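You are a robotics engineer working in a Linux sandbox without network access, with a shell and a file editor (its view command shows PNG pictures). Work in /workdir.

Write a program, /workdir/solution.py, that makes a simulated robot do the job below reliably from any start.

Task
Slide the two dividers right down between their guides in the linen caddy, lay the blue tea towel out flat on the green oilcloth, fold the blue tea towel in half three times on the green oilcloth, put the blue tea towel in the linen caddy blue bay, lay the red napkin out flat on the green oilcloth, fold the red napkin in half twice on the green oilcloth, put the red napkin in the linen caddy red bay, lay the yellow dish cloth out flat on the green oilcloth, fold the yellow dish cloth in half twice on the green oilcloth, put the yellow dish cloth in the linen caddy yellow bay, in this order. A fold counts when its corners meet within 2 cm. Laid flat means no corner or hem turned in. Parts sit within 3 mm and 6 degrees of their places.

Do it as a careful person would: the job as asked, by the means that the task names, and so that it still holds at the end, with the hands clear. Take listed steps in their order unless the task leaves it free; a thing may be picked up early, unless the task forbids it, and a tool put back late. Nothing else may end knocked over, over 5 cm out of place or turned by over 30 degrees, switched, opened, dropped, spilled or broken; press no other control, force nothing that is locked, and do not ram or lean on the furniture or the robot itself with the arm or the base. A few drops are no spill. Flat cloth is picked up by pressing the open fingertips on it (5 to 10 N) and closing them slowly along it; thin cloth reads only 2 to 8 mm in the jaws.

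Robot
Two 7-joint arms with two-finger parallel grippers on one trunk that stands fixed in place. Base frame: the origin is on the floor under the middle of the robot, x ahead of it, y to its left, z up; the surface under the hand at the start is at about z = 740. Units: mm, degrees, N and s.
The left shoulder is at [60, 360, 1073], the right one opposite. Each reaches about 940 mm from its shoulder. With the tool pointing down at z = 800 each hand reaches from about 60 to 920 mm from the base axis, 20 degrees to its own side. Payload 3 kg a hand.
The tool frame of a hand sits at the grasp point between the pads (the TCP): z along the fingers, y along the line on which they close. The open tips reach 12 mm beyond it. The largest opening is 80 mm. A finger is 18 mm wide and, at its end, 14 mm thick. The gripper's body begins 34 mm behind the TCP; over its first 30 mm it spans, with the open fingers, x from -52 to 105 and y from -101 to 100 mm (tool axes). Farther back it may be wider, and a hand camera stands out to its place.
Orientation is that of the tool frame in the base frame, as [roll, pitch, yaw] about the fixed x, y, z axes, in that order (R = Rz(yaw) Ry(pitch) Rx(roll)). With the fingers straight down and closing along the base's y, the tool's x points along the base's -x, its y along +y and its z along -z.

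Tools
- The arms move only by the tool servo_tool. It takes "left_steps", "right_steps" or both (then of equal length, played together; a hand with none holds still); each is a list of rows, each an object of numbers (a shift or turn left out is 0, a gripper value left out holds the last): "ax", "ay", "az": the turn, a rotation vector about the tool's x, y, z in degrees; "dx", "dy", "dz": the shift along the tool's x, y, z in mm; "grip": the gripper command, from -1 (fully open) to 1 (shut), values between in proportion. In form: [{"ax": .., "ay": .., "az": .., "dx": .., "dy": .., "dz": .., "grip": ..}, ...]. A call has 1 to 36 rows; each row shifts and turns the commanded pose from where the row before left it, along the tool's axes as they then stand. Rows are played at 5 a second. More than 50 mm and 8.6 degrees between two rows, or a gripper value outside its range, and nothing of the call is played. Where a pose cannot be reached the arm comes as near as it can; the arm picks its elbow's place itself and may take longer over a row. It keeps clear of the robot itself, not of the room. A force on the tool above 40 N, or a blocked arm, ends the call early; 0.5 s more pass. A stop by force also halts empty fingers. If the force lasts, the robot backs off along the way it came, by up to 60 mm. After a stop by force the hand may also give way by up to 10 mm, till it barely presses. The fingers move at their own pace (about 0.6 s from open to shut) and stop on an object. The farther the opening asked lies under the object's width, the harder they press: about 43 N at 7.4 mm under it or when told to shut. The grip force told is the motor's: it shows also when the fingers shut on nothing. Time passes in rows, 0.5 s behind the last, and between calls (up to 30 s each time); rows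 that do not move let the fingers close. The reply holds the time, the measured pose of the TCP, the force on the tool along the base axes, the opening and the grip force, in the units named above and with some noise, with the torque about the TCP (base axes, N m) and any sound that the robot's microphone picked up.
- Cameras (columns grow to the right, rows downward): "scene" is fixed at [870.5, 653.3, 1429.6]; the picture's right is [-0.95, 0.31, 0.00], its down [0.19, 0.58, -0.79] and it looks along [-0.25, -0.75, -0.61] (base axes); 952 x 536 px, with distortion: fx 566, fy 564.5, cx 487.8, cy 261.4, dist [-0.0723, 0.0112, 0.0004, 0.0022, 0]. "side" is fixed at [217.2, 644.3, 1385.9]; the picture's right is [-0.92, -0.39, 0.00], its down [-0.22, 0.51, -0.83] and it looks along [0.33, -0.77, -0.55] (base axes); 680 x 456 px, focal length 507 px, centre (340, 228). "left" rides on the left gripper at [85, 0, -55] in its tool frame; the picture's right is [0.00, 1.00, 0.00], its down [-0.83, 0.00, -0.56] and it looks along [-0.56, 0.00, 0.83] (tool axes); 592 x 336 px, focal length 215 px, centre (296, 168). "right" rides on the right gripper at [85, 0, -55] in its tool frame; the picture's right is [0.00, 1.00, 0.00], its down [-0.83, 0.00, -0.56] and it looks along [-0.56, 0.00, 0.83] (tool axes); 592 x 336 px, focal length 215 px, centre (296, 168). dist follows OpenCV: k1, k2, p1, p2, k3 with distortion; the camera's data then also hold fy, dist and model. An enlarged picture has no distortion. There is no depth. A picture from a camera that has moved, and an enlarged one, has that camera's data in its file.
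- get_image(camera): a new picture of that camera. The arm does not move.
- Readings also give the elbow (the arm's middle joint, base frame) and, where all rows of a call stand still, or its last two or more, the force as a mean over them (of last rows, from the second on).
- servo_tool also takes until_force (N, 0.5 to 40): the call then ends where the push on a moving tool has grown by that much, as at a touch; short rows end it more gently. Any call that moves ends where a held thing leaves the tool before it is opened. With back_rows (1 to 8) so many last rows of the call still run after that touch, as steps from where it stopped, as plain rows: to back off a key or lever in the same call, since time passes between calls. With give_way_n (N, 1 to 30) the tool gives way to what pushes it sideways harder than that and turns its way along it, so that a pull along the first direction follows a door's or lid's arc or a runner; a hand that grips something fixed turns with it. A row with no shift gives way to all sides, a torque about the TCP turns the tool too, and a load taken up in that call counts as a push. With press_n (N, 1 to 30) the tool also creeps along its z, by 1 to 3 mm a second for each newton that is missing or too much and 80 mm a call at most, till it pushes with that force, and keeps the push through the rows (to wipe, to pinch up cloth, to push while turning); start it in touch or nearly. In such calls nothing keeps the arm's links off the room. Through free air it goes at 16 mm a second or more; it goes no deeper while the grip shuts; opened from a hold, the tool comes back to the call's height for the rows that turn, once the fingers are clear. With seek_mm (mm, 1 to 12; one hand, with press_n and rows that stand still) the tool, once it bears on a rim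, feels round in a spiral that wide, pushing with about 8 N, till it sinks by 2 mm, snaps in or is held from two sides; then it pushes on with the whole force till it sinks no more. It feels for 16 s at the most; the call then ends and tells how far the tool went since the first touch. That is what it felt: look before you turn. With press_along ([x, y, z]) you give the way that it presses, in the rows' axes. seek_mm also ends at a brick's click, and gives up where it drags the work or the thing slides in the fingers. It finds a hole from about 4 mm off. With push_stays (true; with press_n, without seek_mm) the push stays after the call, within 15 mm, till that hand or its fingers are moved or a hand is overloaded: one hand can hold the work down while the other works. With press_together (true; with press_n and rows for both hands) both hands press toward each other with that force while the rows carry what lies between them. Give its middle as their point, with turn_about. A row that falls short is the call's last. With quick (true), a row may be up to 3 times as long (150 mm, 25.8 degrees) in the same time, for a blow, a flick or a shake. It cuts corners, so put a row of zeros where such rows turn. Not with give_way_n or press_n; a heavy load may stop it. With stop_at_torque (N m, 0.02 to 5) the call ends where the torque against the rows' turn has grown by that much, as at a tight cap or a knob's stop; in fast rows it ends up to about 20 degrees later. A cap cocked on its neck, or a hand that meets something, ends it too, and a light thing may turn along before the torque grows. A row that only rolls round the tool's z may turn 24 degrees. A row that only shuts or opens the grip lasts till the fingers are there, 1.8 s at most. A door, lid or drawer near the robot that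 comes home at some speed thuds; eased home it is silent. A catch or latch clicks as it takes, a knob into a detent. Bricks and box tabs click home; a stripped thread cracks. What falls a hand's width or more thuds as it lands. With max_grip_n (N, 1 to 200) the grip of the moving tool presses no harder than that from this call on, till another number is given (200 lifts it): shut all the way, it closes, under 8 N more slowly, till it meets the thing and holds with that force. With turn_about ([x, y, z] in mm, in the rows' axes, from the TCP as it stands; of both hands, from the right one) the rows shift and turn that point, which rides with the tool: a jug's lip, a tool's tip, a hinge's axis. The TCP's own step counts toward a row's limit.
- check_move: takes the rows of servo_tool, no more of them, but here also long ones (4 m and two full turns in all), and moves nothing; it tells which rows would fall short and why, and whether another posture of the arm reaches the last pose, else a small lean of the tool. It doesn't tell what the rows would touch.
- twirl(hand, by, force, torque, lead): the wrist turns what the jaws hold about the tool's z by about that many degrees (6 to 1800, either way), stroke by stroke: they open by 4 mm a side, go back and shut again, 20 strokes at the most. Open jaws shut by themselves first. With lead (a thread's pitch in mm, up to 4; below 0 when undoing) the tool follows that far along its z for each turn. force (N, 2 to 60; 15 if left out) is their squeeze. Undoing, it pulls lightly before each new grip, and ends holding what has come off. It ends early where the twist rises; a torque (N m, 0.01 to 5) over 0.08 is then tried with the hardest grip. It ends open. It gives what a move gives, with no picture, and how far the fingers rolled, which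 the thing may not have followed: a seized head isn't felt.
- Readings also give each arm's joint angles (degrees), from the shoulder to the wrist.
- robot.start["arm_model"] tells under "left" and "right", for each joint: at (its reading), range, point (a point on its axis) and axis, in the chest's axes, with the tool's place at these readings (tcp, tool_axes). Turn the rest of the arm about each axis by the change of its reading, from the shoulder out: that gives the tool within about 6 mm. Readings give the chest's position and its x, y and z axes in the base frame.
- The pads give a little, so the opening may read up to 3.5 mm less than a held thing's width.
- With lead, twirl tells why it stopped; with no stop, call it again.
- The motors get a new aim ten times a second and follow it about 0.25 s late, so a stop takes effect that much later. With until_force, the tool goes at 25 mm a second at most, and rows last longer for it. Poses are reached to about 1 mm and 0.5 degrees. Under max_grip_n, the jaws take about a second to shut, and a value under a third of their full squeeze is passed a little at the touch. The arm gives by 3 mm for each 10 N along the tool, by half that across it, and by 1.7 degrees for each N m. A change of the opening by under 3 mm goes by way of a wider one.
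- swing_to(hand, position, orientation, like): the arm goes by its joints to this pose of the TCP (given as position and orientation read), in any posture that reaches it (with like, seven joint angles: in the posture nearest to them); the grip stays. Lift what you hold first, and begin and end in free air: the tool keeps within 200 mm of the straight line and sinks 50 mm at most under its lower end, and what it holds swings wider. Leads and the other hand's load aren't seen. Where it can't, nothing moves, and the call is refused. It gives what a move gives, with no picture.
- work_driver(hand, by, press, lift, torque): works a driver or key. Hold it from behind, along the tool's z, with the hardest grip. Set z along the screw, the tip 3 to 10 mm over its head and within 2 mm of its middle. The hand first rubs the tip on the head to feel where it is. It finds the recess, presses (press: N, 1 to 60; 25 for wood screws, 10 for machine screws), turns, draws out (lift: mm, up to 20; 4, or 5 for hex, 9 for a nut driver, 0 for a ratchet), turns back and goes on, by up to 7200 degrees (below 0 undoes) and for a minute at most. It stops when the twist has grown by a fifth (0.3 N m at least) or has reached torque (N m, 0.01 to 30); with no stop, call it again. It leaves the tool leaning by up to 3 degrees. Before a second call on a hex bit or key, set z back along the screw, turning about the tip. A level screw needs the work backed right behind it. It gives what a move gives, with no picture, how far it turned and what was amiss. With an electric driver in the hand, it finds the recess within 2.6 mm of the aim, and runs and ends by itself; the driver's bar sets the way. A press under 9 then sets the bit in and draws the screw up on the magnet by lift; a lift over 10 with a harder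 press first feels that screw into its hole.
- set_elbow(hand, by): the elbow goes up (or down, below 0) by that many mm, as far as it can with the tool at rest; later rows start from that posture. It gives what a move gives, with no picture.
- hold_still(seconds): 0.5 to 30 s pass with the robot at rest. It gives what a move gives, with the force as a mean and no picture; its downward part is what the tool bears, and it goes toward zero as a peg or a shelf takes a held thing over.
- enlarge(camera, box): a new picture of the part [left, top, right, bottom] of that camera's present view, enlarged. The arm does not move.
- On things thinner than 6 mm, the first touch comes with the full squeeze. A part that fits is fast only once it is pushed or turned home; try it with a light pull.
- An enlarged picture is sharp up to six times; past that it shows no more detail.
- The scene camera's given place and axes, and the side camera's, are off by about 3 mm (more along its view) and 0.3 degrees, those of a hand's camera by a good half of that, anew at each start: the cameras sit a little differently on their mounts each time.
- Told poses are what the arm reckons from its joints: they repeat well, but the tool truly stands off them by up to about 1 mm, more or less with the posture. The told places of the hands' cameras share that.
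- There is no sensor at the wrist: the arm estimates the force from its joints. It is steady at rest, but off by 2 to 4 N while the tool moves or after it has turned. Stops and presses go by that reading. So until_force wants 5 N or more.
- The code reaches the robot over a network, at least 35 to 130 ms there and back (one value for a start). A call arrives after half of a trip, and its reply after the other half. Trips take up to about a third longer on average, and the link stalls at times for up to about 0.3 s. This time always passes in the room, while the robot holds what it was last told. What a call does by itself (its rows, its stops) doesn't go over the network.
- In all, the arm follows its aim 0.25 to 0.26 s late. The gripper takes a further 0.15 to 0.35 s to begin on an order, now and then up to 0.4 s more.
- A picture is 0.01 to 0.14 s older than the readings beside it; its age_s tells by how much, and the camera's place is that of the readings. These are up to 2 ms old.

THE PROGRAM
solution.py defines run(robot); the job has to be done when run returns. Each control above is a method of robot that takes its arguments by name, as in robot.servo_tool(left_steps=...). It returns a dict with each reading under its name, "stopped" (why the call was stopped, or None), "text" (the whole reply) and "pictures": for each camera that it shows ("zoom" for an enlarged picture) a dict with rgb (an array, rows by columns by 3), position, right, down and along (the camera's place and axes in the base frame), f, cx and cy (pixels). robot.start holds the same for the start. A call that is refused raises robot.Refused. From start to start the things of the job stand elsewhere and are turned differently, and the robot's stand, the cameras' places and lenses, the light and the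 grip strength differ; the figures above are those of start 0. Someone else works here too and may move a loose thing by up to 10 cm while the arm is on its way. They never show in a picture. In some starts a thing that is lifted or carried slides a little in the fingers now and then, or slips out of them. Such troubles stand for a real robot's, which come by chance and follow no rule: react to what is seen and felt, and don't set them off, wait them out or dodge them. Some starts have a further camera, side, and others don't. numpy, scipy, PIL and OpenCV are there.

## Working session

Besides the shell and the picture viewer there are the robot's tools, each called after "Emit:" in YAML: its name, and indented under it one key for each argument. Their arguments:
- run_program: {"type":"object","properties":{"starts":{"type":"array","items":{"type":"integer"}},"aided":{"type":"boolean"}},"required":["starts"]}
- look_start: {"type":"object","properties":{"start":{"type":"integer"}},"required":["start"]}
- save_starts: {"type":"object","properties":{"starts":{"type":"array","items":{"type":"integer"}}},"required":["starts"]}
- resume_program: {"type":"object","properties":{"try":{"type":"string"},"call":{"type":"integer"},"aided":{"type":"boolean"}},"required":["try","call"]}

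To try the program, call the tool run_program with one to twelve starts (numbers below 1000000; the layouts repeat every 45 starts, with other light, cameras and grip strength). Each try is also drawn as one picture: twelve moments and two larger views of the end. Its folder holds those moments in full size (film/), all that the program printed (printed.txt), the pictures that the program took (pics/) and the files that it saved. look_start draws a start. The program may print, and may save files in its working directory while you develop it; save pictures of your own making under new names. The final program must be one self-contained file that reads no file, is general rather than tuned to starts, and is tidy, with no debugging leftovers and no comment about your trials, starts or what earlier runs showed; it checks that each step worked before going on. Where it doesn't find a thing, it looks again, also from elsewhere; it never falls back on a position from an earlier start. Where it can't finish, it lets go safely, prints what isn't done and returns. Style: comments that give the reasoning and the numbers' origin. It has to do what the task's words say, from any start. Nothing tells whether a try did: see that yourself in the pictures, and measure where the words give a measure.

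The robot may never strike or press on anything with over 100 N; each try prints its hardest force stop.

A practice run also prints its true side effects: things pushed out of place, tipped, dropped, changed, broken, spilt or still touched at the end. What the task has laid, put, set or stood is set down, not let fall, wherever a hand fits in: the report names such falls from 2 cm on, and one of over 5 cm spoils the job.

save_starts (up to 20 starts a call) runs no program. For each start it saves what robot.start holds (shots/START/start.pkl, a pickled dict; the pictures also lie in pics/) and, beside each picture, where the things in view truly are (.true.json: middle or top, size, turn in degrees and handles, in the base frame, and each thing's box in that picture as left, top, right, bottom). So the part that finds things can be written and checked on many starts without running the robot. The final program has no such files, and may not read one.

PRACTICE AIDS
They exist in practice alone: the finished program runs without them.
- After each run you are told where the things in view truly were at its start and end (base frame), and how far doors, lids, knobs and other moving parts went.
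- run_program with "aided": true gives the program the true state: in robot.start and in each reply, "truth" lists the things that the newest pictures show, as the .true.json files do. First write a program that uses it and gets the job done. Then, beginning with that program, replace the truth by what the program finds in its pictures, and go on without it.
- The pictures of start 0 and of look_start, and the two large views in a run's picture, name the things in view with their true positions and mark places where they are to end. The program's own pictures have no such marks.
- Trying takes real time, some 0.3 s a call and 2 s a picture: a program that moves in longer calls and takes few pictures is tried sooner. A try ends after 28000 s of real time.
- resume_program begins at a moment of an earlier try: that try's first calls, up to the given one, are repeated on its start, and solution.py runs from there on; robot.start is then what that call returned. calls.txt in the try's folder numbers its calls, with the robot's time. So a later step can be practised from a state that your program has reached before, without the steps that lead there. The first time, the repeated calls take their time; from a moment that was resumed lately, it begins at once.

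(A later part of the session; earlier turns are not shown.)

```bash
cd /workdir; mkdir -p dev view; cat > dev/ov.py <<'E'
import pickle, json, glob, numpy as np, cv2
for s in range(48):
    d=pickle.load(open(f'shots/{s}/start.pkl','rb'))
    th={}
    for f in glob.glob(f'shots/{s}/pics/*.true.json'):
        for t in json.load(open(f))['things']:
            key=(t['name'],tuple(t.get('centre',t.get('top'))))
            th[key]=t
    print('== ',s, list(d['pictures']), 'L',d['left_position'],'R',d['right_position'],'chest',d['chest position'], 'scene',d['pictures']['scene']['position'], d['pictures']['scene']['rgb'].shape)
    out=[]
    for (n,c),t in sorted(th.items()):
        out.append(f"{n.replace('linen caddy','LC')}:{[int(x) for x in c]}"+(f" {[int(x) for x in t['size']]} {t['yaw']:.0f}" if 'size' in t else f" open {t.get('lies_open')}"))
    print('   '+' | '.join(out))
E
python3 dev/ov.py
```

```text
==  0 ['scene', 'right', 'left', 'side'] L [625.1, 156.1, 1088.6] R [487.9, -322.5, 994.1] chest [0.1, -0.1, 1072.9] scene [ 870.5  653.3 1429.6] (536, 952, 3)
   blue tea towel:[556, -70, 759] open 0.26 | divider:[848, -209, 769] [186, 6, 46] 127 | divider:[888, -179, 769] [186, 6, 46] 127 | green oilcloth:[571, -90, 740] [470, 400] 90 | LC:[654, -445, 762] [202, 516, 45] -90 | LC blue bay:[476, -445, 746] [184, 142] 90 | LC red bay:[814, -445, 746] [184, 178] 90 | LC yellow bay:[636, -445, 746] [184, 158] 90 | red napkin:[502, 259, 763] open 0.31 | yellow dish cloth:[747, 242, 756] open 0.26
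==  1 ['scene', 'right', 'left', 'side'] L [614.4, 236.4, 1012.6] R [531.7, -237.3, 1033.3] chest [0.1, -0.1, 1073.0] scene [ 142.7  695.6 1414.2] (536, 952, 3)
   blue tea towel:[516, -36, 760] open 0.26 | divider:[740, -96, 769] [186, 6, 46] 77 | divider:[789, -107, 769] [186, 6, 46] 77 | divider stand:[765, -102, 750] [100, 90, 20] 77 | green baguette pizza:[516, 511, 761] [43, 142, 18] 88 | green oilcloth:[521, -40, 740] [470, 400] 90 | LC:[604, -395, 762] [202, 516, 45] -90 | LC blue bay:[426, -395, 746] [184, 142] 90 | LC red bay:[764, -395, 746] [184, 178] 90 | LC yellow bay:[586, -395, 746] [184, 158] 90 | red baguette pizza:[516, 579, 761] [43, 142, 18] 93 | red napkin:[456, 312, 760] open 0.29 | serving board:[516, 545, 746] [140, 190, 12] 90 | yellow dish cloth:[699, 274, 757] open 0.24
==  2 ['scene', 'right', 'left', 'side'] L [603.2, 248.2, 1014.4] R [559.1, -348.0, 1012.9] chest [-0.1, -0.0, 1072.9] scene [ 934.   509.6 1574.1] (536, 952, 3)
   blue tea towel:[615, -114, 760] open 0.24 | divider:[811, -151, 769] [186, 6, 46] 84 | divider:[861, -156, 769] [186, 6, 46] 84 | divider stand:[836, -154, 750] [100, 90, 20] 84 | green baguette pizza:[566, 461, 761] [43, 142, 18] 88 | green oilcloth:[571, -90, 740] [470, 400] 90 | LC:[654, -445, 762] [202, 516, 45] -90 | LC blue bay:[476, -445, 746] [184, 142] 90 | LC red bay:[814, -445, 746] [184, 178] 90 | LC yellow bay:[636, -445, 746] [184, 158] 90 | red baguette pizza:[566, 529, 761] [43, 142, 18] 93 | red napkin:[495, 218, 762] open 0.3 | serving board:[566, 495, 746] [140, 190, 12] 90 | yellow dish cloth:[748, 254, 756] open 0.29
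==  3 ['scene', 'right', 'left', 'side'] L [651.2, 235.5, 1056.9] R [559.1, -315.3, 1008.2] chest [0.0, -0.0, 1072.9] scene [ 927.8 1020.2 2175.1] (536, 952, 3)
   blue tea towel:[644, -101, 758] open 0.27 | divider:[853, -146, 769] [186, 6, 46] 83 | divider:[902, -152, 769] [186, 6, 46] 83 | divider stand:[877, -149, 750] [100, 90, 20] 83 | green baguette pizza:[566, 461, 761] [43, 142, 18] 88 | green oilcloth:[571, -90, 740] [470, 400] 90 | LC:[654, -445, 762] [202, 516, 45] -90 | LC blue bay:[476, -445, 746] [184, 142] 90 | LC red bay:[814, -445, 746] [184, 178] 90 | LC yellow bay:[636, -445, 746] [184, 158] 90 | red baguette pizza:[566, 529, 761] [43, 142, 18] 93 | red napkin:[509, 199, 759] open 0.28 | serving board:[566, 495, 746] [140, 190, 12] 90 | yellow dish cloth:[739, 265, 754] open 0.37
==  4 ['scene', 'right', 'left', 'side'] L [519.3, 115.5, 1006.1] R [555.2, -357.6, 1074.3] chest [0.1, -0.2, 1072.9] scene [ 819.4  424.6 1643.9] (536, 952, 3)
   blue tea towel:[569, -84, 761] open 0.23 | divider:[743, -165, 769] [186, 6, 46] 114 | divider:[789, -145, 769] [186, 6, 46] 114 | divider stand:[766, -155, 750] [100, 90, 20] 114 | green baguette pizza:[516, 411, 761] [43, 142, 18] 88 | green oilcloth:[521, -140, 740] [470, 400] 90 | LC:[604, -495, 762] [202, 516, 45] -90 | LC blue bay:[426, -495, 746] [184, 142] 90 | LC red bay:[764, -495, 746] [184, 178] 90 | LC yellow bay:[586, -495, 746] [184, 158] 90 | red baguette pizza:[516, 479, 761] [43, 142, 18] 93 | red napkin:[435, 176, 759] open 0.35 | serving board:[516, 445, 746] [140, 190, 12] 90 | yellow dish cloth:[651, 212, 754] open 0.37
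==  5 ['scene', 'right', 'left', 'side'] L [539.9, 101.4, 1025.5] R [461.3, -257.6, 1050.1] chest [-0.1, -0.1, 1073.1] scene [ 888.   938.1 2167.6] (536, 952, 3)
   blue tea towel:[560, -103, 760] open 0.25 | divider:[773, -162, 769] [186, 6, 46] 78 | divider:[822, -173, 769] [186, 6, 46] 78 | green baguette pizza:[516, 411, 761] [43, 142, 18] 88 | green oilcloth:[521, -140, 740] [470, 400] 90 | LC:[604, -495, 762] [202, 516, 45] -90 | LC blue bay:[426, -495, 746] [184, 142] 90 | LC red bay:[764, -495, 746] [184, 178] 90 | LC yellow bay:[586, -495, 746] [184, 158] 90 | red napkin:[439, 174, 757] open 0.31 | serving board:[516, 445, 746] [140, 190, 12] 90 | yellow dish cloth:[705, 176, 757] open 0.26
==  6 ['scene', 'right', 'left', 'side'] L [552.0, 185.5, 1057.1] R [498.9, -257.8, 1045.2] chest [0.2, -0.1, 1072.9] scene [ 962.2  310.5 1733. ] (536, 952, 3)
   blue tea towel:[590, -37, 759] open 0.26 | divider:[804, -191, 769] [186, 6, 46] 105 | divider:[852, -178, 769] [186, 6, 46] 105 | divider stand:[828, -185, 750] [100, 90, 20] 105 | green baguette pizza:[566, 461, 761] [43, 142, 18] 88 | green oilcloth:[571, -90, 740] [470, 400] 90 | LC:[654, -445, 762] [202, 516, 45] -90 | LC blue bay:[476, -445, 746] [184, 142] 90 | LC red bay:[814, -445, 746] [184, 178] 90 | LC yellow bay:[636, -445, 746] [184, 158] 90 | red napkin:[499, 222, 758] open 0.31 | serving board:[566, 495, 746] [140, 190, 12] 90 | yellow dish cloth:[752, 285, 757] open 0.28
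==  7 ['scene', 'right', 'left', 'side'] L [599.0, 160.5, 1090.1] R [594.9, -343.9, 990.2] chest [-0.0, -0.1, 1073.1] scene [ 897.3  291.2 1687. ] (536, 952, 3)
   blue tea towel:[555, -158, 759] open 0.27 | divider:[754, -278, 769] [186, 6, 46] 95 | divider:[803, -273, 769] [186, 6, 46] 95 | divider stand:[779, -275, 750] [100, 90, 20] 95 | green baguette pizza:[516, 411, 761] [43, 142, 18] 88 | green oilcloth:[521, -140, 740] [470, 400] 90 | LC:[604, -495, 762] [202, 516, 45] -90 | LC blue bay:[426, -495, 746] [184, 142] 90 | LC red bay:[764, -495, 746] [184, 178] 90 | LC yellow bay:[586, -495, 746] [184, 158] 90 | red napkin:[439, 152, 757] open 0.37 | yellow dish cloth:[690, 189, 755] open 0.38
==  8 ['scene', 'right', 'left', 'side'] L [632.4, 250.4, 1065.8] R [571.2, -234.4, 1031.3] chest [-0.1, -0.2, 1072.9] scene [ 315.1  746.5 1407.7] (536, 952, 3)
   blue tea towel:[533, -28, 761] open 0.26 | divider:[808, -97, 769] [186, 6, 46] 61 | divider:[851, -122, 769] [186, 6, 46] 61 | divider stand:[829, -109, 750] [100, 90, 20] 61 | green baguette pizza:[516, 511, 761] [43, 142, 18] 88 | LC:[604, -395, 762] [202, 516, 45] -90 | LC blue bay:[426, -395, 746] [184, 142] 90 | LC red bay:[764, -395, 746] [184, 178] 90 | LC yellow bay:[586, -395, 746] [184, 158] 90 | red napkin:[457, 321, 759] open 0.35 | yellow dish cloth:[736, 306, 754] open 0.33
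==  9 ['scene', 'right', 'left', 'side'] L [558.0, 170.1, 1046.1] R [545.3, -354.1, 1007.1] chest [0.1, 0.1, 1073.0] scene [ 103.7  677.6 1408. ] (536, 952, 3)
   blue tea towel:[489, -73, 759] open 0.29 | divider:[699, -87, 769] [186, 6, 46] 103 | divider:[748, -75, 769] [186, 6, 46] 103 | divider stand:[724, -81, 750] [100, 90, 20] 103 | green baguette pizza:[466, 461, 761] [43, 142, 18] 88 | green oilcloth:[471, -90, 740] [470, 400] 90 | LC:[554, -445, 762] [202, 516, 45] -90 | LC blue bay:[376, -445, 746] [184, 142] 90 | LC red bay:[714, -445, 746] [184, 178] 90 | LC yellow bay:[536, -445, 746] [184, 158] 90 | red napkin:[377, 263, 755] open 0.36 | yellow dish cloth:[665, 287, 755] open 0.28
==  10 ['scene', 'right', 'left', 'side'] L [626.4, 240.6, 997.9] R [513.1, -235.3, 990.7] chest [-0.0, -0.1, 1072.8] scene [ 975.9 1198.  1981.6] (536, 952, 3)
   blue tea towel:[557, -44, 760] open 0.25 | divider:[781, -219, 769] [186, 6, 46] 93 | divider:[831, -216, 769] [186, 6, 46] 93 | divider stand:[806, -218, 750] [100, 90, 20] 93 | green baguette pizza:[566, 461, 761] [43, 142, 18] 88 | green oilcloth:[571, -90, 740] [470, 400] 90 | LC:[654, -445, 762] [202, 516, 45] -90 | LC blue bay:[476, -445, 746] [184, 142] 90 | LC red bay:[814, -445, 746] [184, 178] 90 | LC yellow bay:[636, -445, 746] [184, 158] 90 | red baguette pizza:[566, 529, 761] [43, 142, 18] 93 | red napkin:[492, 271, 754] open 0.36 | serving board:[566, 495, 746] [140, 190, 12] 90 | yellow dish cloth:[726, 264, 755] open 0.31
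==  11 ['scene', 'right', 'left', 'side'] L [493.1, 204.1, 1054.0] R [607.9, -282.1, 982.4] chest [-0.1, -0.0, 1072.8] scene [ 881.1  644.3 1482. ] (536, 952, 3)
   blue tea towel:[639, -94, 758] open 0.31 | divider:[799, -185, 769] [186, 6, 46] 97 | divider:[849, -179, 769] [186, 6, 46] 97 | divider stand:[824, -182, 750] [100, 90, 20] 97 | green baguette pizza:[566, 461, 761] [43, 142, 18] 88 | green oilcloth:[571, -90, 740] [470, 400] 90 | LC:[654, -445, 762] [202, 516, 45] -90 | LC blue bay:[476, -445, 746] [184, 142] 90 | LC red bay:[814, -445, 746] [184, 178] 90 | LC yellow bay:[636, -445, 746] [184, 158] 90 | red baguette pizza:[566, 529, 761] [43, 142, 18] 93 | red napkin:[483, 217, 758] open 0.36 | serving board:[566, 495, 746] [140, 190, 12] 90 | yellow dish cloth:[784, 283, 758] open 0.27
==  12 ['scene', 'right', 'left', 'side'] L [658.9, 147.8, 1054.8] R [560.0, -342.5, 983.8] chest [0.0, 0.2, 1072.9] scene [ 142.2  597.4 1418.2] (536, 952, 3)
   blue tea towel:[565, -124, 760] open 0.23 | divider:[804, -237, 769] [186, 6, 46] 73 | divider:[852, -251, 769] [186, 6, 46] 73 | divider stand:[828, -244, 750] [100, 90, 20] 73 | green baguette pizza:[516, 411, 761] [43, 142, 18] 88 | green oilcloth:[521, -140, 740] [470, 400] 90 | LC:[604, -495, 762] [202, 516, 45] -90 | LC blue bay:[426, -495, 746] [184, 142] 90 | LC red bay:[764, -495, 746] [184, 178] 90 | LC yellow bay:[586, -495, 746] [184, 158] 90 | red napkin:[456, 167, 757] open 0.32 | yellow dish cloth:[684, 239, 758] open 0.27
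==  13 ['scene', 'right', 'left', 'side'] L [615.5, 285.4, 1037.6] R [553.4, -180.8, 1024.8] chest [-0.1, -0.1, 1073.0] scene [ 933.4  636.3 1504. ] (536, 952, 3)
   blue tea towel:[589, -53, 760] open 0.24 | divider:[835, -133, 769] [186, 6, 46] 124 | divider:[876, -105, 769] [186, 6, 46] 124 | divider stand:[856, -119, 750] [100, 90, 20] 124 | green baguette pizza:[566, 511, 761] [43, 142, 18] 88 | green oilcloth:[571, -40, 740] [470, 400] 90 | LC:[654, -395, 762] [202, 516, 45] -90 | LC blue bay:[476, -395, 746] [184, 142] 90 | LC red bay:[814, -395, 746] [184, 178] 90 | LC yellow bay:[636, -395, 746] [184, 158] 90 | red baguette pizza:[566, 579, 761] [43, 142, 18] 93 | red napkin:[487, 275, 756] open 0.33 | serving board:[566, 545, 746] [140, 190, 12] 90 | yellow dish cloth:[754, 322, 752] open 0.33
==  14 ['scene', 'right', 'left', 'side'] L [582.9, 198.7, 1017.9] R [648.7, -210.1, 1076.5] chest [-0.2, 0.1, 1073.0] scene [ 503.1 1091.8 2208.2] (536, 952, 3)
   blue tea towel:[521, -4, 758] open 0.28 | divider:[772, -95, 769] [186, 6, 46] 112 | divider:[819, -76, 769] [186, 6, 46] 112 | divider stand:[795, -85, 750] [100, 90, 20] 112 | green baguette pizza:[516, 511, 761] [43, 142, 18] 88 | green oilcloth:[521, -40, 740] [470, 400] 90 | LC:[604, -395, 762] [202, 516, 45] -90 | LC red bay:[764, -395, 746] [184, 178] 90 | LC yellow bay:[586, -395, 746] [184, 158] 90 | red napkin:[442, 264, 758] open 0.36 | serving board:[516, 545, 746] [140, 190, 12] 90 | yellow dish cloth:[730, 314, 756] open 0.25
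==  15 ['scene', 'right', 'left', 'side'] L [598.4, 146.2, 1020.7] R [529.0, -284.2, 993.8] chest [0.0, 0.1, 1073.1] scene [ 842.   684.3 1463.9] (536, 952, 3)
   blue tea towel:[608, -52, 758] open 0.25 | divider:[835, -146, 769] [186, 6, 46] 68 | divider:[882, -164, 769] [186, 6, 46] 68 | divider stand:[858, -155, 750] [100, 90, 20] 68 | green baguette pizza:[566, 461, 761] [43, 142, 18] 88 | green oilcloth:[571, -90, 740] [470, 400] 90 | LC:[654, -445, 762] [202, 516, 45] -90 | LC blue bay:[476, -445, 746] [184, 142] 90 | LC red bay:[814, -445, 746] [184, 178] 90 | LC yellow bay:[636, -445, 746] [184, 158] 90 | red napkin:[482, 235, 757] open 0.39 | serving board:[566, 495, 746] [140, 190, 12] 90 | yellow dish cloth:[749, 300, 755] open 0.35
==  16 ['scene', 'right', 'left', 'side'] L [609.1, 171.1, 1036.3] R [462.5, -276.7, 1032.4] chest [0.0, 0.0, 1072.9] scene [ 381.4 1207.  1922.2] (536, 952, 3)
   blue tea towel:[593, -131, 760] open 0.24 | divider:[772, -115, 769] [186, 6, 46] 88 | divider:[822, -117, 769] [186, 6, 46] 88 | divider stand:[797, -116, 750] [100, 90, 20] 88 | green baguette pizza:[516, 411, 761] [43, 142, 18] 88 | green oilcloth:[521, -140, 740] [470, 400] 90 | LC:[604, -495, 762] [202, 516, 45] -90 | LC blue bay:[426, -495, 746] [184, 142] 90 | LC red bay:[764, -495, 746] [184, 178] 90 | LC yellow bay:[586, -495, 746] [184, 158] 90 | red baguette pizza:[516, 479, 761] [43, 142, 18] 93 | red napkin:[440, 146, 757] open 0.3 | serving board:[516, 445, 746] [140, 190, 12] 90 | yellow dish cloth:[739, 181, 754] open 0.34
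==  17 ['scene', 'right', 'left', 'side'] L [632.1, 196.2, 1088.1] R [589.1, -254.0, 1053.0] chest [0.2, 0.2, 1072.9] scene [ 280.8  647.3 1404.9] (536, 952, 3)
   blue tea towel:[616, -100, 759] open 0.26 | divider:[837, -230, 769] [186, 6, 46] 126 | divider:[878, -201, 769] [186, 6, 46] 126 | divider stand:[857, -215, 750] [100, 90, 20] 126 | green baguette pizza:[566, 461, 761] [43, 142, 18] 88 | green oilcloth:[571, -90, 740] [470, 400] 90 | LC:[654, -445, 762] [202, 516, 45] -90 | LC blue bay:[476, -445, 746] [184, 142] 90 | LC red bay:[814, -445, 746] [184, 178] 90 | LC yellow bay:[636, -445, 746] [184, 158] 90 | red napkin:[500, 239, 756] open 0.36 | yellow dish cloth:[744, 211, 758] open 0.27
==  18 ['scene', 'right', 'left', 'side'] L [614.0, 147.5, 1041.1] R [525.5, -325.1, 1033.9] chest [-0.1, 0.0, 1073.1] scene [ 899.6 1650.9 2158.9] (536, 952, 3)
   blue tea towel:[558, -111, 761] open 0.25 | divider:[790, -209, 769] [186, 6, 46] 109 | divider:[837, -193, 769] [186, 6, 46] 109 | divider stand:[814, -201, 750] [100, 90, 20] 109 | green baguette pizza:[516, 461, 761] [43, 142, 18] 88 | green oilcloth:[521, -90, 740] [470, 400] 90 | LC:[604, -445, 762] [202, 516, 45] -90 | LC blue bay:[426, -445, 746] [184, 142] 90 | LC red bay:[764, -445, 746] [184, 178] 90 | LC yellow bay:[586, -445, 746] [184, 158] 90 | red napkin:[446, 200, 756] open 0.38 | yellow dish cloth:[703, 219, 751] open 0.37
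==  19 ['scene', 'right', 'left', 'side'] L [628.2, 199.6, 1002.7] R [512.1, -283.7, 988.2] chest [-0.1, -0.1, 1072.8] scene [ 804.6  749.3 1843.8] (536, 952, 3)
   blue tea towel:[523, -88, 759] open 0.25 | divider:[684, -87, 769] [186, 6, 46] 99 | divider:[734, -79, 769] [186, 6, 46] 99 | divider stand:[709, -83, 750] [100, 90, 20] 99 | green baguette pizza:[466, 461, 761] [43, 142, 18] 88 | green oilcloth:[471, -90, 740] [470, 400] 90 | LC:[554, -445, 762] [202, 516, 45] -90 | LC blue bay:[376, -445, 746] [184, 142] 90 | LC red bay:[714, -445, 746] [184, 178] 90 | LC yellow bay:[536, -445, 746] [184, 158] 90 | red baguette pizza:[466, 529, 761] [43, 142, 18] 93 | red napkin:[401, 230, 757] open 0.3 | serving board:[466, 495, 746] [140, 190, 12] 90 | yellow dish cloth:[654, 229, 753] open 0.32
< truncated lines 41-57 >
...ight', 'left', 'side'] L [664.7, 178.6, 1004.9] R [553.7, -411.3, 1019.6] chest [0.1, -0.1, 1073.0] scene [ 201.2  625.7 1412.4] (536, 952, 3)
   blue tea towel:[504, -95, 759] open 0.27 | divider:[782, -223, 769] [186, 6, 46] 57 | divider:[823, -250, 769] [186, 6, 46] 57 | divider stand:[802, -237, 750] [100, 90, 20] 57 | green baguette pizza:[516, 411, 761] [43, 142, 18] 88 | green oilcloth:[521, -140, 740] [470, 400] 90 | LC:[604, -495, 762] [202, 516, 45] -90 | LC blue bay:[426, -495, 746] [184, 142] 90 | LC red bay:[764, -495, 746] [184, 178] 90 | LC yellow bay:[586, -495, 746] [184, 158] 90 | red baguette pizza:[516, 479, 761] [43, 142, 18] 93 | red napkin:[450, 211, 760] open 0.26 | serving board:[516, 445, 746] [140, 190, 12] 90 | yellow dish cloth:[729, 234, 751] open 0.42
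==  29 ['scene', 'right', 'left', 'side'] L [530.1, 272.1, 1086.8] R [499.4, -230.1, 1010.4] chest [-0.1, -0.0, 1073.0] scene [ 751.8  521.1 1633.3] (536, 952, 3)
   blue tea towel:[555, -50, 762] open 0.26 | divider:[785, -145, 769] [186, 6, 46] 72 | divider:[832, -160, 769] [186, 6, 46] 72 | divider stand:[809, -153, 750] [100, 90, 20] 72 | green baguette pizza:[516, 511, 761] [43, 142, 18] 88 | green oilcloth:[521, -40, 740] [470, 400] 90 | LC:[604, -395, 762] [202, 516, 45] -90 | LC blue bay:[426, -395, 746] [184, 142] 90 | LC red bay:[764, -395, 746] [184, 178] 90 | LC yellow bay:[586, -395, 746] [184, 158] 90 | red baguette pizza:[516, 579, 761] [43, 142, 18] 93 | red napkin:[455, 229, 756] open 0.32 | serving board:[516, 545, 746] [140, 190, 12] 90 | yellow dish cloth:[705, 264, 754] open 0.41
==  30 ['scene', 'right', 'left', 'side'] L [672.6, 156.5, 1061.6] R [468.4, -285.5, 1059.7] chest [0.0, 0.1, 1073.1] scene [ 744.3  984.5 2234.9] (536, 952, 3)
   blue tea towel:[550, -68, 759] open 0.28 | divider:[839, -219, 769] [186, 6, 46] 104 | divider:[887, -207, 769] [186, 6, 46] 104 | green baguette pizza:[566, 461, 761] [43, 142, 18] 88 | green oilcloth:[571, -90, 740] [470, 400] 90 | LC:[654, -445, 762] [202, 516, 45] -90 | LC blue bay:[476, -445, 746] [184, 142] 90 | LC red bay:[814, -445, 746] [184, 178] 90 | LC yellow bay:[636, -445, 746] [184, 158] 90 | red napkin:[501, 231, 758] open 0.39 | yellow dish cloth:[753, 254, 759] open 0.26
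==  31 ['scene', 'right', 'left', 'side'] L [614.4, 145.9, 1009.1] R [501.7, -281.0, 988.2] chest [-0.1, -0.0, 1073.1] scene [ 497.1  950.6 2237.4] (536, 952, 3)
   blue tea towel:[489, -119, 761] open 0.26 | divider:[779, -234, 769] [186, 6, 46] 116 | divider:[824, -212, 769] [186, 6, 46] 116 | divider stand:[801, -223, 750] [100, 90, 20] 116 | green baguette pizza:[516, 411, 761] [43, 142, 18] 88 | green oilcloth:[521, -140, 740] [470, 400] 90 | LC:[604, -495, 762] [202, 516, 45] -90 | LC blue bay:[426, -495, 746] [184, 142] 90 | LC red bay:[764, -495, 746] [184, 178] 90 | LC yellow bay:[586, -495, 746] [184, 158] 90 | red baguette pizza:[516, 479, 761] [43, 142, 18] 93 | red napkin:[451, 205, 758] open 0.34 | serving board:[516, 445, 746] [140, 190, 12] 90 | yellow dish cloth:[702, 213, 753] open 0.32
==  32 ['scene', 'right', 'left', 'side'] L [524.3, 131.3, 1074.6] R [534.6, -250.6, 1067.5] chest [0.1, 0.0, 1073.2] scene [ 973.   612.2 1453.3] (536, 952, 3)
   blue tea towel:[565, -43, 759] open 0.24 | divider:[808, -128, 769] [186, 6, 46] 107 | divider:[856, -113, 769] [186, 6, 46] 107 | green oilcloth:[571, -90, 740] [470, 400] 90 | LC:[654, -445, 762] [202, 516, 45] -90 | LC blue bay:[476, -445, 746] [184, 142] 90 | LC red bay:[814, -445, 746] [184, 178] 90 | LC yellow bay:[636, -445, 746] [184, 158] 90 | red napkin:[503, 264, 758] open 0.35 | yellow dish cloth:[770, 275, 753] open 0.34
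==  33 ['scene', 'right', 'left', 'side'] L [636.4, 273.1, 1005.0] R [601.9, -298.1, 991.3] chest [-0.0, -0.1, 1072.9] scene [ 849.8  657.1 1465.4] (536, 952, 3)
   blue tea towel:[585, -120, 758] open 0.25 | divider:[794, -193, 769] [186, 6, 46] 101 | divider:[843, -183, 769] [186, 6, 46] 101 | divider stand:[819, -188, 750] [100, 90, 20] 101 | green baguette pizza:[566, 461, 761] [43, 142, 18] 88 | green oilcloth:[571, -90, 740] [470, 400] 90 | LC:[654, -445, 762] [202, 516, 45] -90 | LC blue bay:[476, -445, 746] [184, 142] 90 | LC red bay:[814, -445, 746] [184, 178] 90 | LC yellow bay:[636, -445, 746] [184, 158] 90 | pizza box inner wall:[566, 621, 741] open None | red baguette pizza:[566, 529, 761] [43, 142, 18] 93 | red napkin:[506, 271, 756] open 0.35 | serving board:[566, 495, 746] [140, 190, 12] 90 | yellow dish cloth:[753, 196, 756] open 0.26
==  34 ['scene', 'right', 'left', 'side'] L [502.2, 110.7, 1032.5] R [509.6, -233.1, 1030.8] chest [-0.0, 0.1, 1073.0] scene [ 819.7  612.3 1434. ] (536, 952, 3)
   blue tea towel:[509, -77, 761] open 0.24 | divider:[715, -163, 769] [186, 6, 46] 104 | divider:[763, -152, 769] [186, 6, 46] 104 | divider stand:[739, -157, 750] [100, 90, 20] 104 | green baguette pizza:[466, 461, 761] [43, 142, 18] 88 | green oilcloth:[471, -90, 740] [470, 400] 90 | LC:[554, -445, 762] [202, 516, 45] -90 | LC blue bay:[376, -445, 746] [184, 142] 90 | LC red bay:[714, -445, 746] [184, 178] 90 | LC yellow bay:[536, -445, 746] [184, 158] 90 | red napkin:[389, 190, 757] open 0.31 | yellow dish cloth:[651, 233, 754] open 0.39
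==  35 ['scene', 'right', 'left', 'side'] L [595.2, 206.0, 1047.2] R [483.0, -283.0, 1065.9] chest [-0.1, -0.2, 1072.9] scene [ 970.6  322.3 1699.2] (536, 952, 3)
   blue tea towel:[603, -89, 759] open 0.27 | divider:[819, -217, 769] [186, 6, 46] 116 | divider:[864, -195, 769] [186, 6, 46] 116 | green baguette pizza:[566, 461, 761] [43, 142, 18] 88 | green oilcloth:[571, -90, 740] [470, 400] 90 | LC:[654, -445, 762] [202, 516, 45] -90 | LC blue bay:[476, -445, 746] [184, 142] 90 | LC red bay:[814, -445, 746] [184, 178] 90 | LC yellow bay:[636, -445, 746] [184, 158] 90 | red baguette pizza:[566, 529, 761] [43, 142, 18] 93 | red napkin:[511, 238, 759] open 0.35 | serving board:[566, 495, 746] [140, 190, 12] 90 | yellow dish cloth:[755, 256, 754] open 0.35
==  36 ['scene', 'right', 'left', 'side'] L [519.7, 188.2, 1085.2] R [620.9, -210.4, 1080.0] chest [0.0, 0.1, 1073.0] scene [ 890.5  366.6 1724.3] (536, 952, 3)
   blue tea towel:[556, -54, 757] open 0.28 | divider:[764, -168, 769] [186, 6, 46] 71 | divider:[811, -184, 769] [186, 6, 46] 71 | divider stand:[788, -176, 750] [100, 90, 20] 71 | green oilcloth:[521, -40, 740] [470, 400] 90 | LC:[604, -395, 762] [202, 516, 45] -90 | LC blue bay:[426, -395, 746] [184, 142] 90 | LC red bay:[764, -395, 746] [184, 178] 90 | LC yellow bay:[586, -395, 746] [184, 158] 90 | red napkin:[426, 271, 755] open 0.39 | yellow dish cloth:[745, 314, 757] open 0.26
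==  37 ['scene', 'right', 'left', 'side'] L [644.1, 228.8, 1014.0] R [529.9, -283.5, 1000.8] chest [-0.0, 0.1, 1072.9] scene [ 465.   740.3 1952.1] (536, 952, 3)
   blue tea towel:[537, -37, 759] open 0.26 | divider:[722, -200, 769] [186, 6, 46] 83 | divider:[771, -206, 769] [186, 6, 46] 83 | divider stand:[746, -203, 750] [100, 90, 20] 83 | green baguette pizza:[466, 461, 761] [43, 142, 18] 88 | green oilcloth:[471, -90, 740] [470, 400] 90 | LC:[554, -445, 762] [202, 516, 45] -90 | LC blue bay:[376, -445, 746] [184, 142] 90 | LC red bay:[714, -445, 746] [184, 178] 90 | LC yellow bay:[536, -445, 746] [184, 158] 90 | red baguette pizza:[466, 529, 761] [43, 142, 18] 93 | red napkin:[383, 268, 756] open 0.35 | serving board:[466, 495, 746] [140, 190, 12] 90 | yellow dish cloth:[635, 275, 756] open 0.27
==  38 ['scene', 'right', 'left', 'side'] L [514.7, 177.3, 1026.0] R [581.4, -357.8, 1081.4] chest [0.3, -0.0, 1072.9] scene [ 860.5  386.1 1680.6] (536, 952, 3)
   blue tea towel:[449, -35, 759] open 0.29 | divider:[721, -221, 769] [186, 6, 46] 108 | divider:[769, -206, 769] [186, 6, 46] 108 | divider stand:[745, -213, 750] [100, 90, 20] 108 | green baguette pizza:[466, 461, 761] [43, 142, 18] 88 | green oilcloth:[471, -90, 740] [470, 400] 90 | LC:[554, -445, 762] [202, 516, 45] -90 | LC blue bay:[376, -445, 746] [184, 142] 90 | LC red bay:[714, -445, 746] [184, 178] 90 | LC yellow bay:[536, -445, 746] [184, 158] 90 | red baguette pizza:[466, 529, 761] [43, 142, 18] 93 | red napkin:[398, 224, 756] open 0.33 | serving board:[466, 495, 746] [140, 190, 12] 90 | yellow dish cloth:[648, 276, 753] open 0.37
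==  39 ['scene', 'right', 'left', 'side'] L [555.7, 242.3, 1023.9] R [549.1, -301.1, 999.4] chest [0.0, 0.0, 1072.9] scene [ 939.9  311.5 1713.6] (536, 952, 3)
   blue tea towel:[644, -41, 759] open 0.26 | divider:[784, -122, 769] [186, 6, 46] 86 | divider:[834, -126, 769] [186, 6, 46] 86 | divider stand:[809, -124, 750] [100, 90, 20] 86 | green baguette pizza:[566, 461, 761] [43, 142, 18] 88 | green oilcloth:[571, -90, 740] [470, 400] 90 | LC:[654, -445, 762] [202, 516, 45] -90 | LC blue bay:[476, -445, 746] [184, 142] 90 | LC red bay:[814, -445, 746] [184, 178] 90 | LC yellow bay:[636, -445, 746] [184, 158] 90 | red baguette pizza:[566, 529, 761] [43, 142, 18] 93 | red napkin:[485, 219, 758] open 0.32 | serving board:[566, 495, 746] [140, 190, 12] 90 | yellow dish cloth:[741, 245, 757] open 0.31
==  40 ['scene', 'right', 'left', 'side'] L [609.6, 164.7, 1020.5] R [475.2, -310.8, 1023.3] chest [-0.1, -0.0, 1072.9] scene [ 935.6  516.8 1589.9] (536, 952, 3)
   blue tea towel:[615, -53, 760] open 0.23 | divider:[805, -149, 769] [186, 6, 46] 65 | divider:[850, -170, 769] [186, 6, 46] 65 | green baguette pizza:[566, 461, 761] [43, 142, 18] 88 | green oilcloth:[571, -90, 740] [470, 400] 90 | LC:[654, -445, 762] [202, 516, 45] -90 | LC blue bay:[476, -445, 746] [184, 142] 90 | LC red bay:[814, -445, 746] [184, 178] 90 | LC yellow bay:[636, -445, 746] [184, 158] 90 | red baguette pizza:[566, 529, 761] [43, 142, 18] 93 | red napkin:[504, 272, 759] open 0.28 | serving board:[566, 495, 746] [140, 190, 12] 90 | yellow dish cloth:[758, 277, 754] open 0.3
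==  41 ['scene', 'right', 'left', 'side'] L [565.8, 178.4, 1077.6] R [529.8, -330.8, 986.1] chest [0.0, 0.0, 1073.0] scene [ 812.4  605.  1532. ] (536, 952, 3)
   blue tea towel:[568, -115, 760] open 0.26 | divider:[834, -170, 769] [186, 6, 46] 107 | divider:[882, -156, 769] [186, 6, 46] 107 | divider stand:[858, -163, 750] [100, 90, 20] 107 | green baguette pizza:[566, 461, 761] [43, 142, 18] 88 | green oilcloth:[571, -90, 740] [470, 400] 90 | LC:[654, -445, 762] [202, 516, 45] -90 | LC blue bay:[476, -445, 746] [184, 142] 90 | LC red bay:[814, -445, 746] [184, 178] 90 | LC yellow bay:[636, -445, 746] [184, 158] 90 | red napkin:[479, 174, 757] open 0.37 | yellow dish cloth:[793, 260, 759] open 0.25
==  42 ['scene', 'right', 'left', 'side'] L [481.5, 59.2, 988.1] R [515.8, -358.7, 1064.6] chest [-0.1, 0.0, 1073.1] scene [ 756.2  329.6 1716.8] (536, 952, 3)
   blue tea towel:[552, -172, 758] open 0.25 | divider:[792, -220, 769] [186, 6, 46] 102 | divider:[841, -210, 769] [186, 6, 46] 102 | green baguette pizza:[516, 411, 761] [43, 142, 18] 88 | green oilcloth:[521, -140, 740] [470, 400] 90 | LC:[604, -495, 762] [202, 516, 45] -90 | LC blue bay:[426, -495, 746] [184, 142] 90 | LC red bay:[764, -495, 746] [184, 178] 90 | LC yellow bay:[586, -495, 746] [184, 158] 90 | red napkin:[455, 189, 759] open 0.36 | yellow dish cloth:[711, 155, 759] open 0.24
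==  43 ['scene', 'right', 'left', 'side'] L [640.0, 262.6, 1028.3] R [463.1, -310.2, 988.9] chest [0.1, 0.0, 1073.0] scene [ 197.2  708.5 1387. ] (536, 952, 3)
   blue tea towel:[533, -76, 758] open 0.31 | divider:[688, -139, 769] [186, 6, 46] 91 | divider:[738, -138, 769] [186, 6, 46] 91 | divider stand:[713, -138, 750] [100, 90, 20] 91 | green baguette pizza:[466, 461, 761] [43, 142, 18] 88 | green oilcloth:[471, -90, 740] [470, 400] 90 | LC:[554, -445, 762] [202, 516, 45] -90 | LC blue bay:[376, -445, 746] [184, 142] 90 | LC red bay:[714, -445, 746] [184, 178] 90 | LC yellow bay:[536, -445, 746] [184, 158] 90 | red baguette pizza:[466, 529, 761] [43, 142, 18] 93 | red napkin:[384, 231, 758] open 0.36 | serving board:[466, 495, 746] [140, 190, 12] 90 | yellow dish cloth:[620, 270, 753] open 0.39
==  44 ['scene', 'right', 'left', 'side'] L [618.5, 155.3, 1006.6] R [510.6, -216.1, 991.5] chest [-0.1, -0.1, 1073.0] scene [ 932.3  930.9 1712.9] (536, 952, 3)
   blue tea towel:[538, -72, 757] open 0.33 | divider:[806, -67, 769] [186, 6, 46] 87 | divider:[856, -70, 769] [186, 6, 46] 87 | divider stand:[831, -68, 750] [100, 90, 20] 87 | green baguette pizza:[566, 461, 761] [43, 142, 18] 88 | green oilcloth:[571, -90, 740] [470, 400] 90 | LC:[654, -445, 762] [202, 516, 45] -90 | LC blue bay:[476, -445, 746] [184, 142] 90 | LC red bay:[814, -445, 746] [184, 178] 90 | LC yellow bay:[636, -445, 746] [184, 158] 90 | red napkin:[504, 210, 757] open 0.36 | serving board:[566, 495, 746] [140, 190, 12] 90 | yellow dish cloth:[743, 306, 754] open 0.32
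==  45 ['scene', 'right', 'left', 'side'] L [657.9, 205.6, 1003.3] R [447.1, -288.9, 1037.4] chest [-0.0, -0.0, 1073.2] scene [ 940.1 1302.1 1816.5] (536, 952, 3)
   blue tea towel:[556, -70, 759] open 0.26 | divider:[848, -209, 769] [186, 6, 46] 127 | divider:[888, -179, 769] [186, 6, 46] 127 | green baguette pizza:[566, 461, 761] [43, 142, 18] 88 | green oilcloth:[571, -90, 740] [470, 400] 90 | LC:[654, -445, 762] [202, 516, 45] -90 | LC blue bay:[476, -445, 746] [184, 142] 90 | LC red bay:[814, -445, 746] [184, 178] 90 | LC yellow bay:[636, -445, 746] [184, 158] 90 | red baguette pizza:[566, 529, 761] [43, 142, 18] 93 | red napkin:[502, 258, 763] open 0.31 | serving board:[566, 495, 746] [140, 190, 12] 90 | yellow dish cloth:[747, 242, 756] open 0.26
==  46 ['scene', 'right', 'left', 'side'] L [621.1, 255.6, 1061.9] R [475.0, -242.3, 1026.5] chest [0.2, -0.0, 1073.0] scene [ 538.3 1029.2 2262.9] (536, 952, 3)
   blue tea towel:[516, -36, 760] open 0.26 | divider:[740, -96, 769] [186, 6, 46] 77 | divider:[789, -107, 769] [186, 6, 46] 77 | divider stand:[765, -102, 750] [100, 90, 20] 77 | green baguette pizza:[516, 511, 761] [43, 142, 18] 88 | green oilcloth:[521, -40, 740] [470, 400] 90 | LC:[604, -395, 762] [202, 516, 45] -90 | LC blue bay:[426, -395, 746] [184, 142] 90 | LC red bay:[764, -395, 746] [184, 178] 90 | LC yellow bay:[586, -395, 746] [184, 158] 90 | red napkin:[456, 312, 760] open 0.29 | serving board:[516, 545, 746] [140, 190, 12] 90 | yellow dish cloth:[699, 274, 757] open 0.24
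==  47 ['scene', 'right', 'left', 'side'] L [507.9, 135.3, 1066.4] R [616.2, -267.6, 1026.4] chest [-0.2, 0.0, 1073.0] scene [ 758.1  587.  1567.6] (536, 952, 3)
   blue tea towel:[615, -115, 760] open 0.24 | divider:[811, -152, 769] [186, 6, 46] 84 | divider:[861, -157, 769] [186, 6, 46] 84 | divider stand:[836, -154, 750] [100, 90, 20] 84 | green oilcloth:[571, -90, 740] [470, 400] 90 | LC:[654, -445, 762] [202, 516, 45] -90 | LC blue bay:[476, -445, 746] [184, 142] 90 | LC red bay:[814, -445, 746] [184, 178] 90 | LC yellow bay:[636, -445, 746] [184, 158] 90 | red napkin:[495, 217, 762] open 0.3 | yellow dish cloth:[749, 254, 756] open 0.29
```

```bash
cd /workdir; cat > dev/mont.py <<'E'
import pickle, numpy as np, cv2,sys
for k in range(4):
    ims=[]
    for s in range(k*12,k*12+12):
        d=pickle.load(open(f'shots/{s}/start.pkl','rb'))
        im=cv2.resize(d['pictures']['scene']['rgb'][:,:,::-1],(634,357),interpolation=cv2.INTER_AREA).copy()
        cv2.putText(im,str(s),(5,25),0,0.9,(0,255,255),2)
        ims.append(im)
    cv2.imwrite(f'view/m{k}.png',np.vstack([np.hstack(ims[i*3:i*3+3]) for i in range(4)]))
E
python3 dev/mont.py
```

```text
(no output)
```

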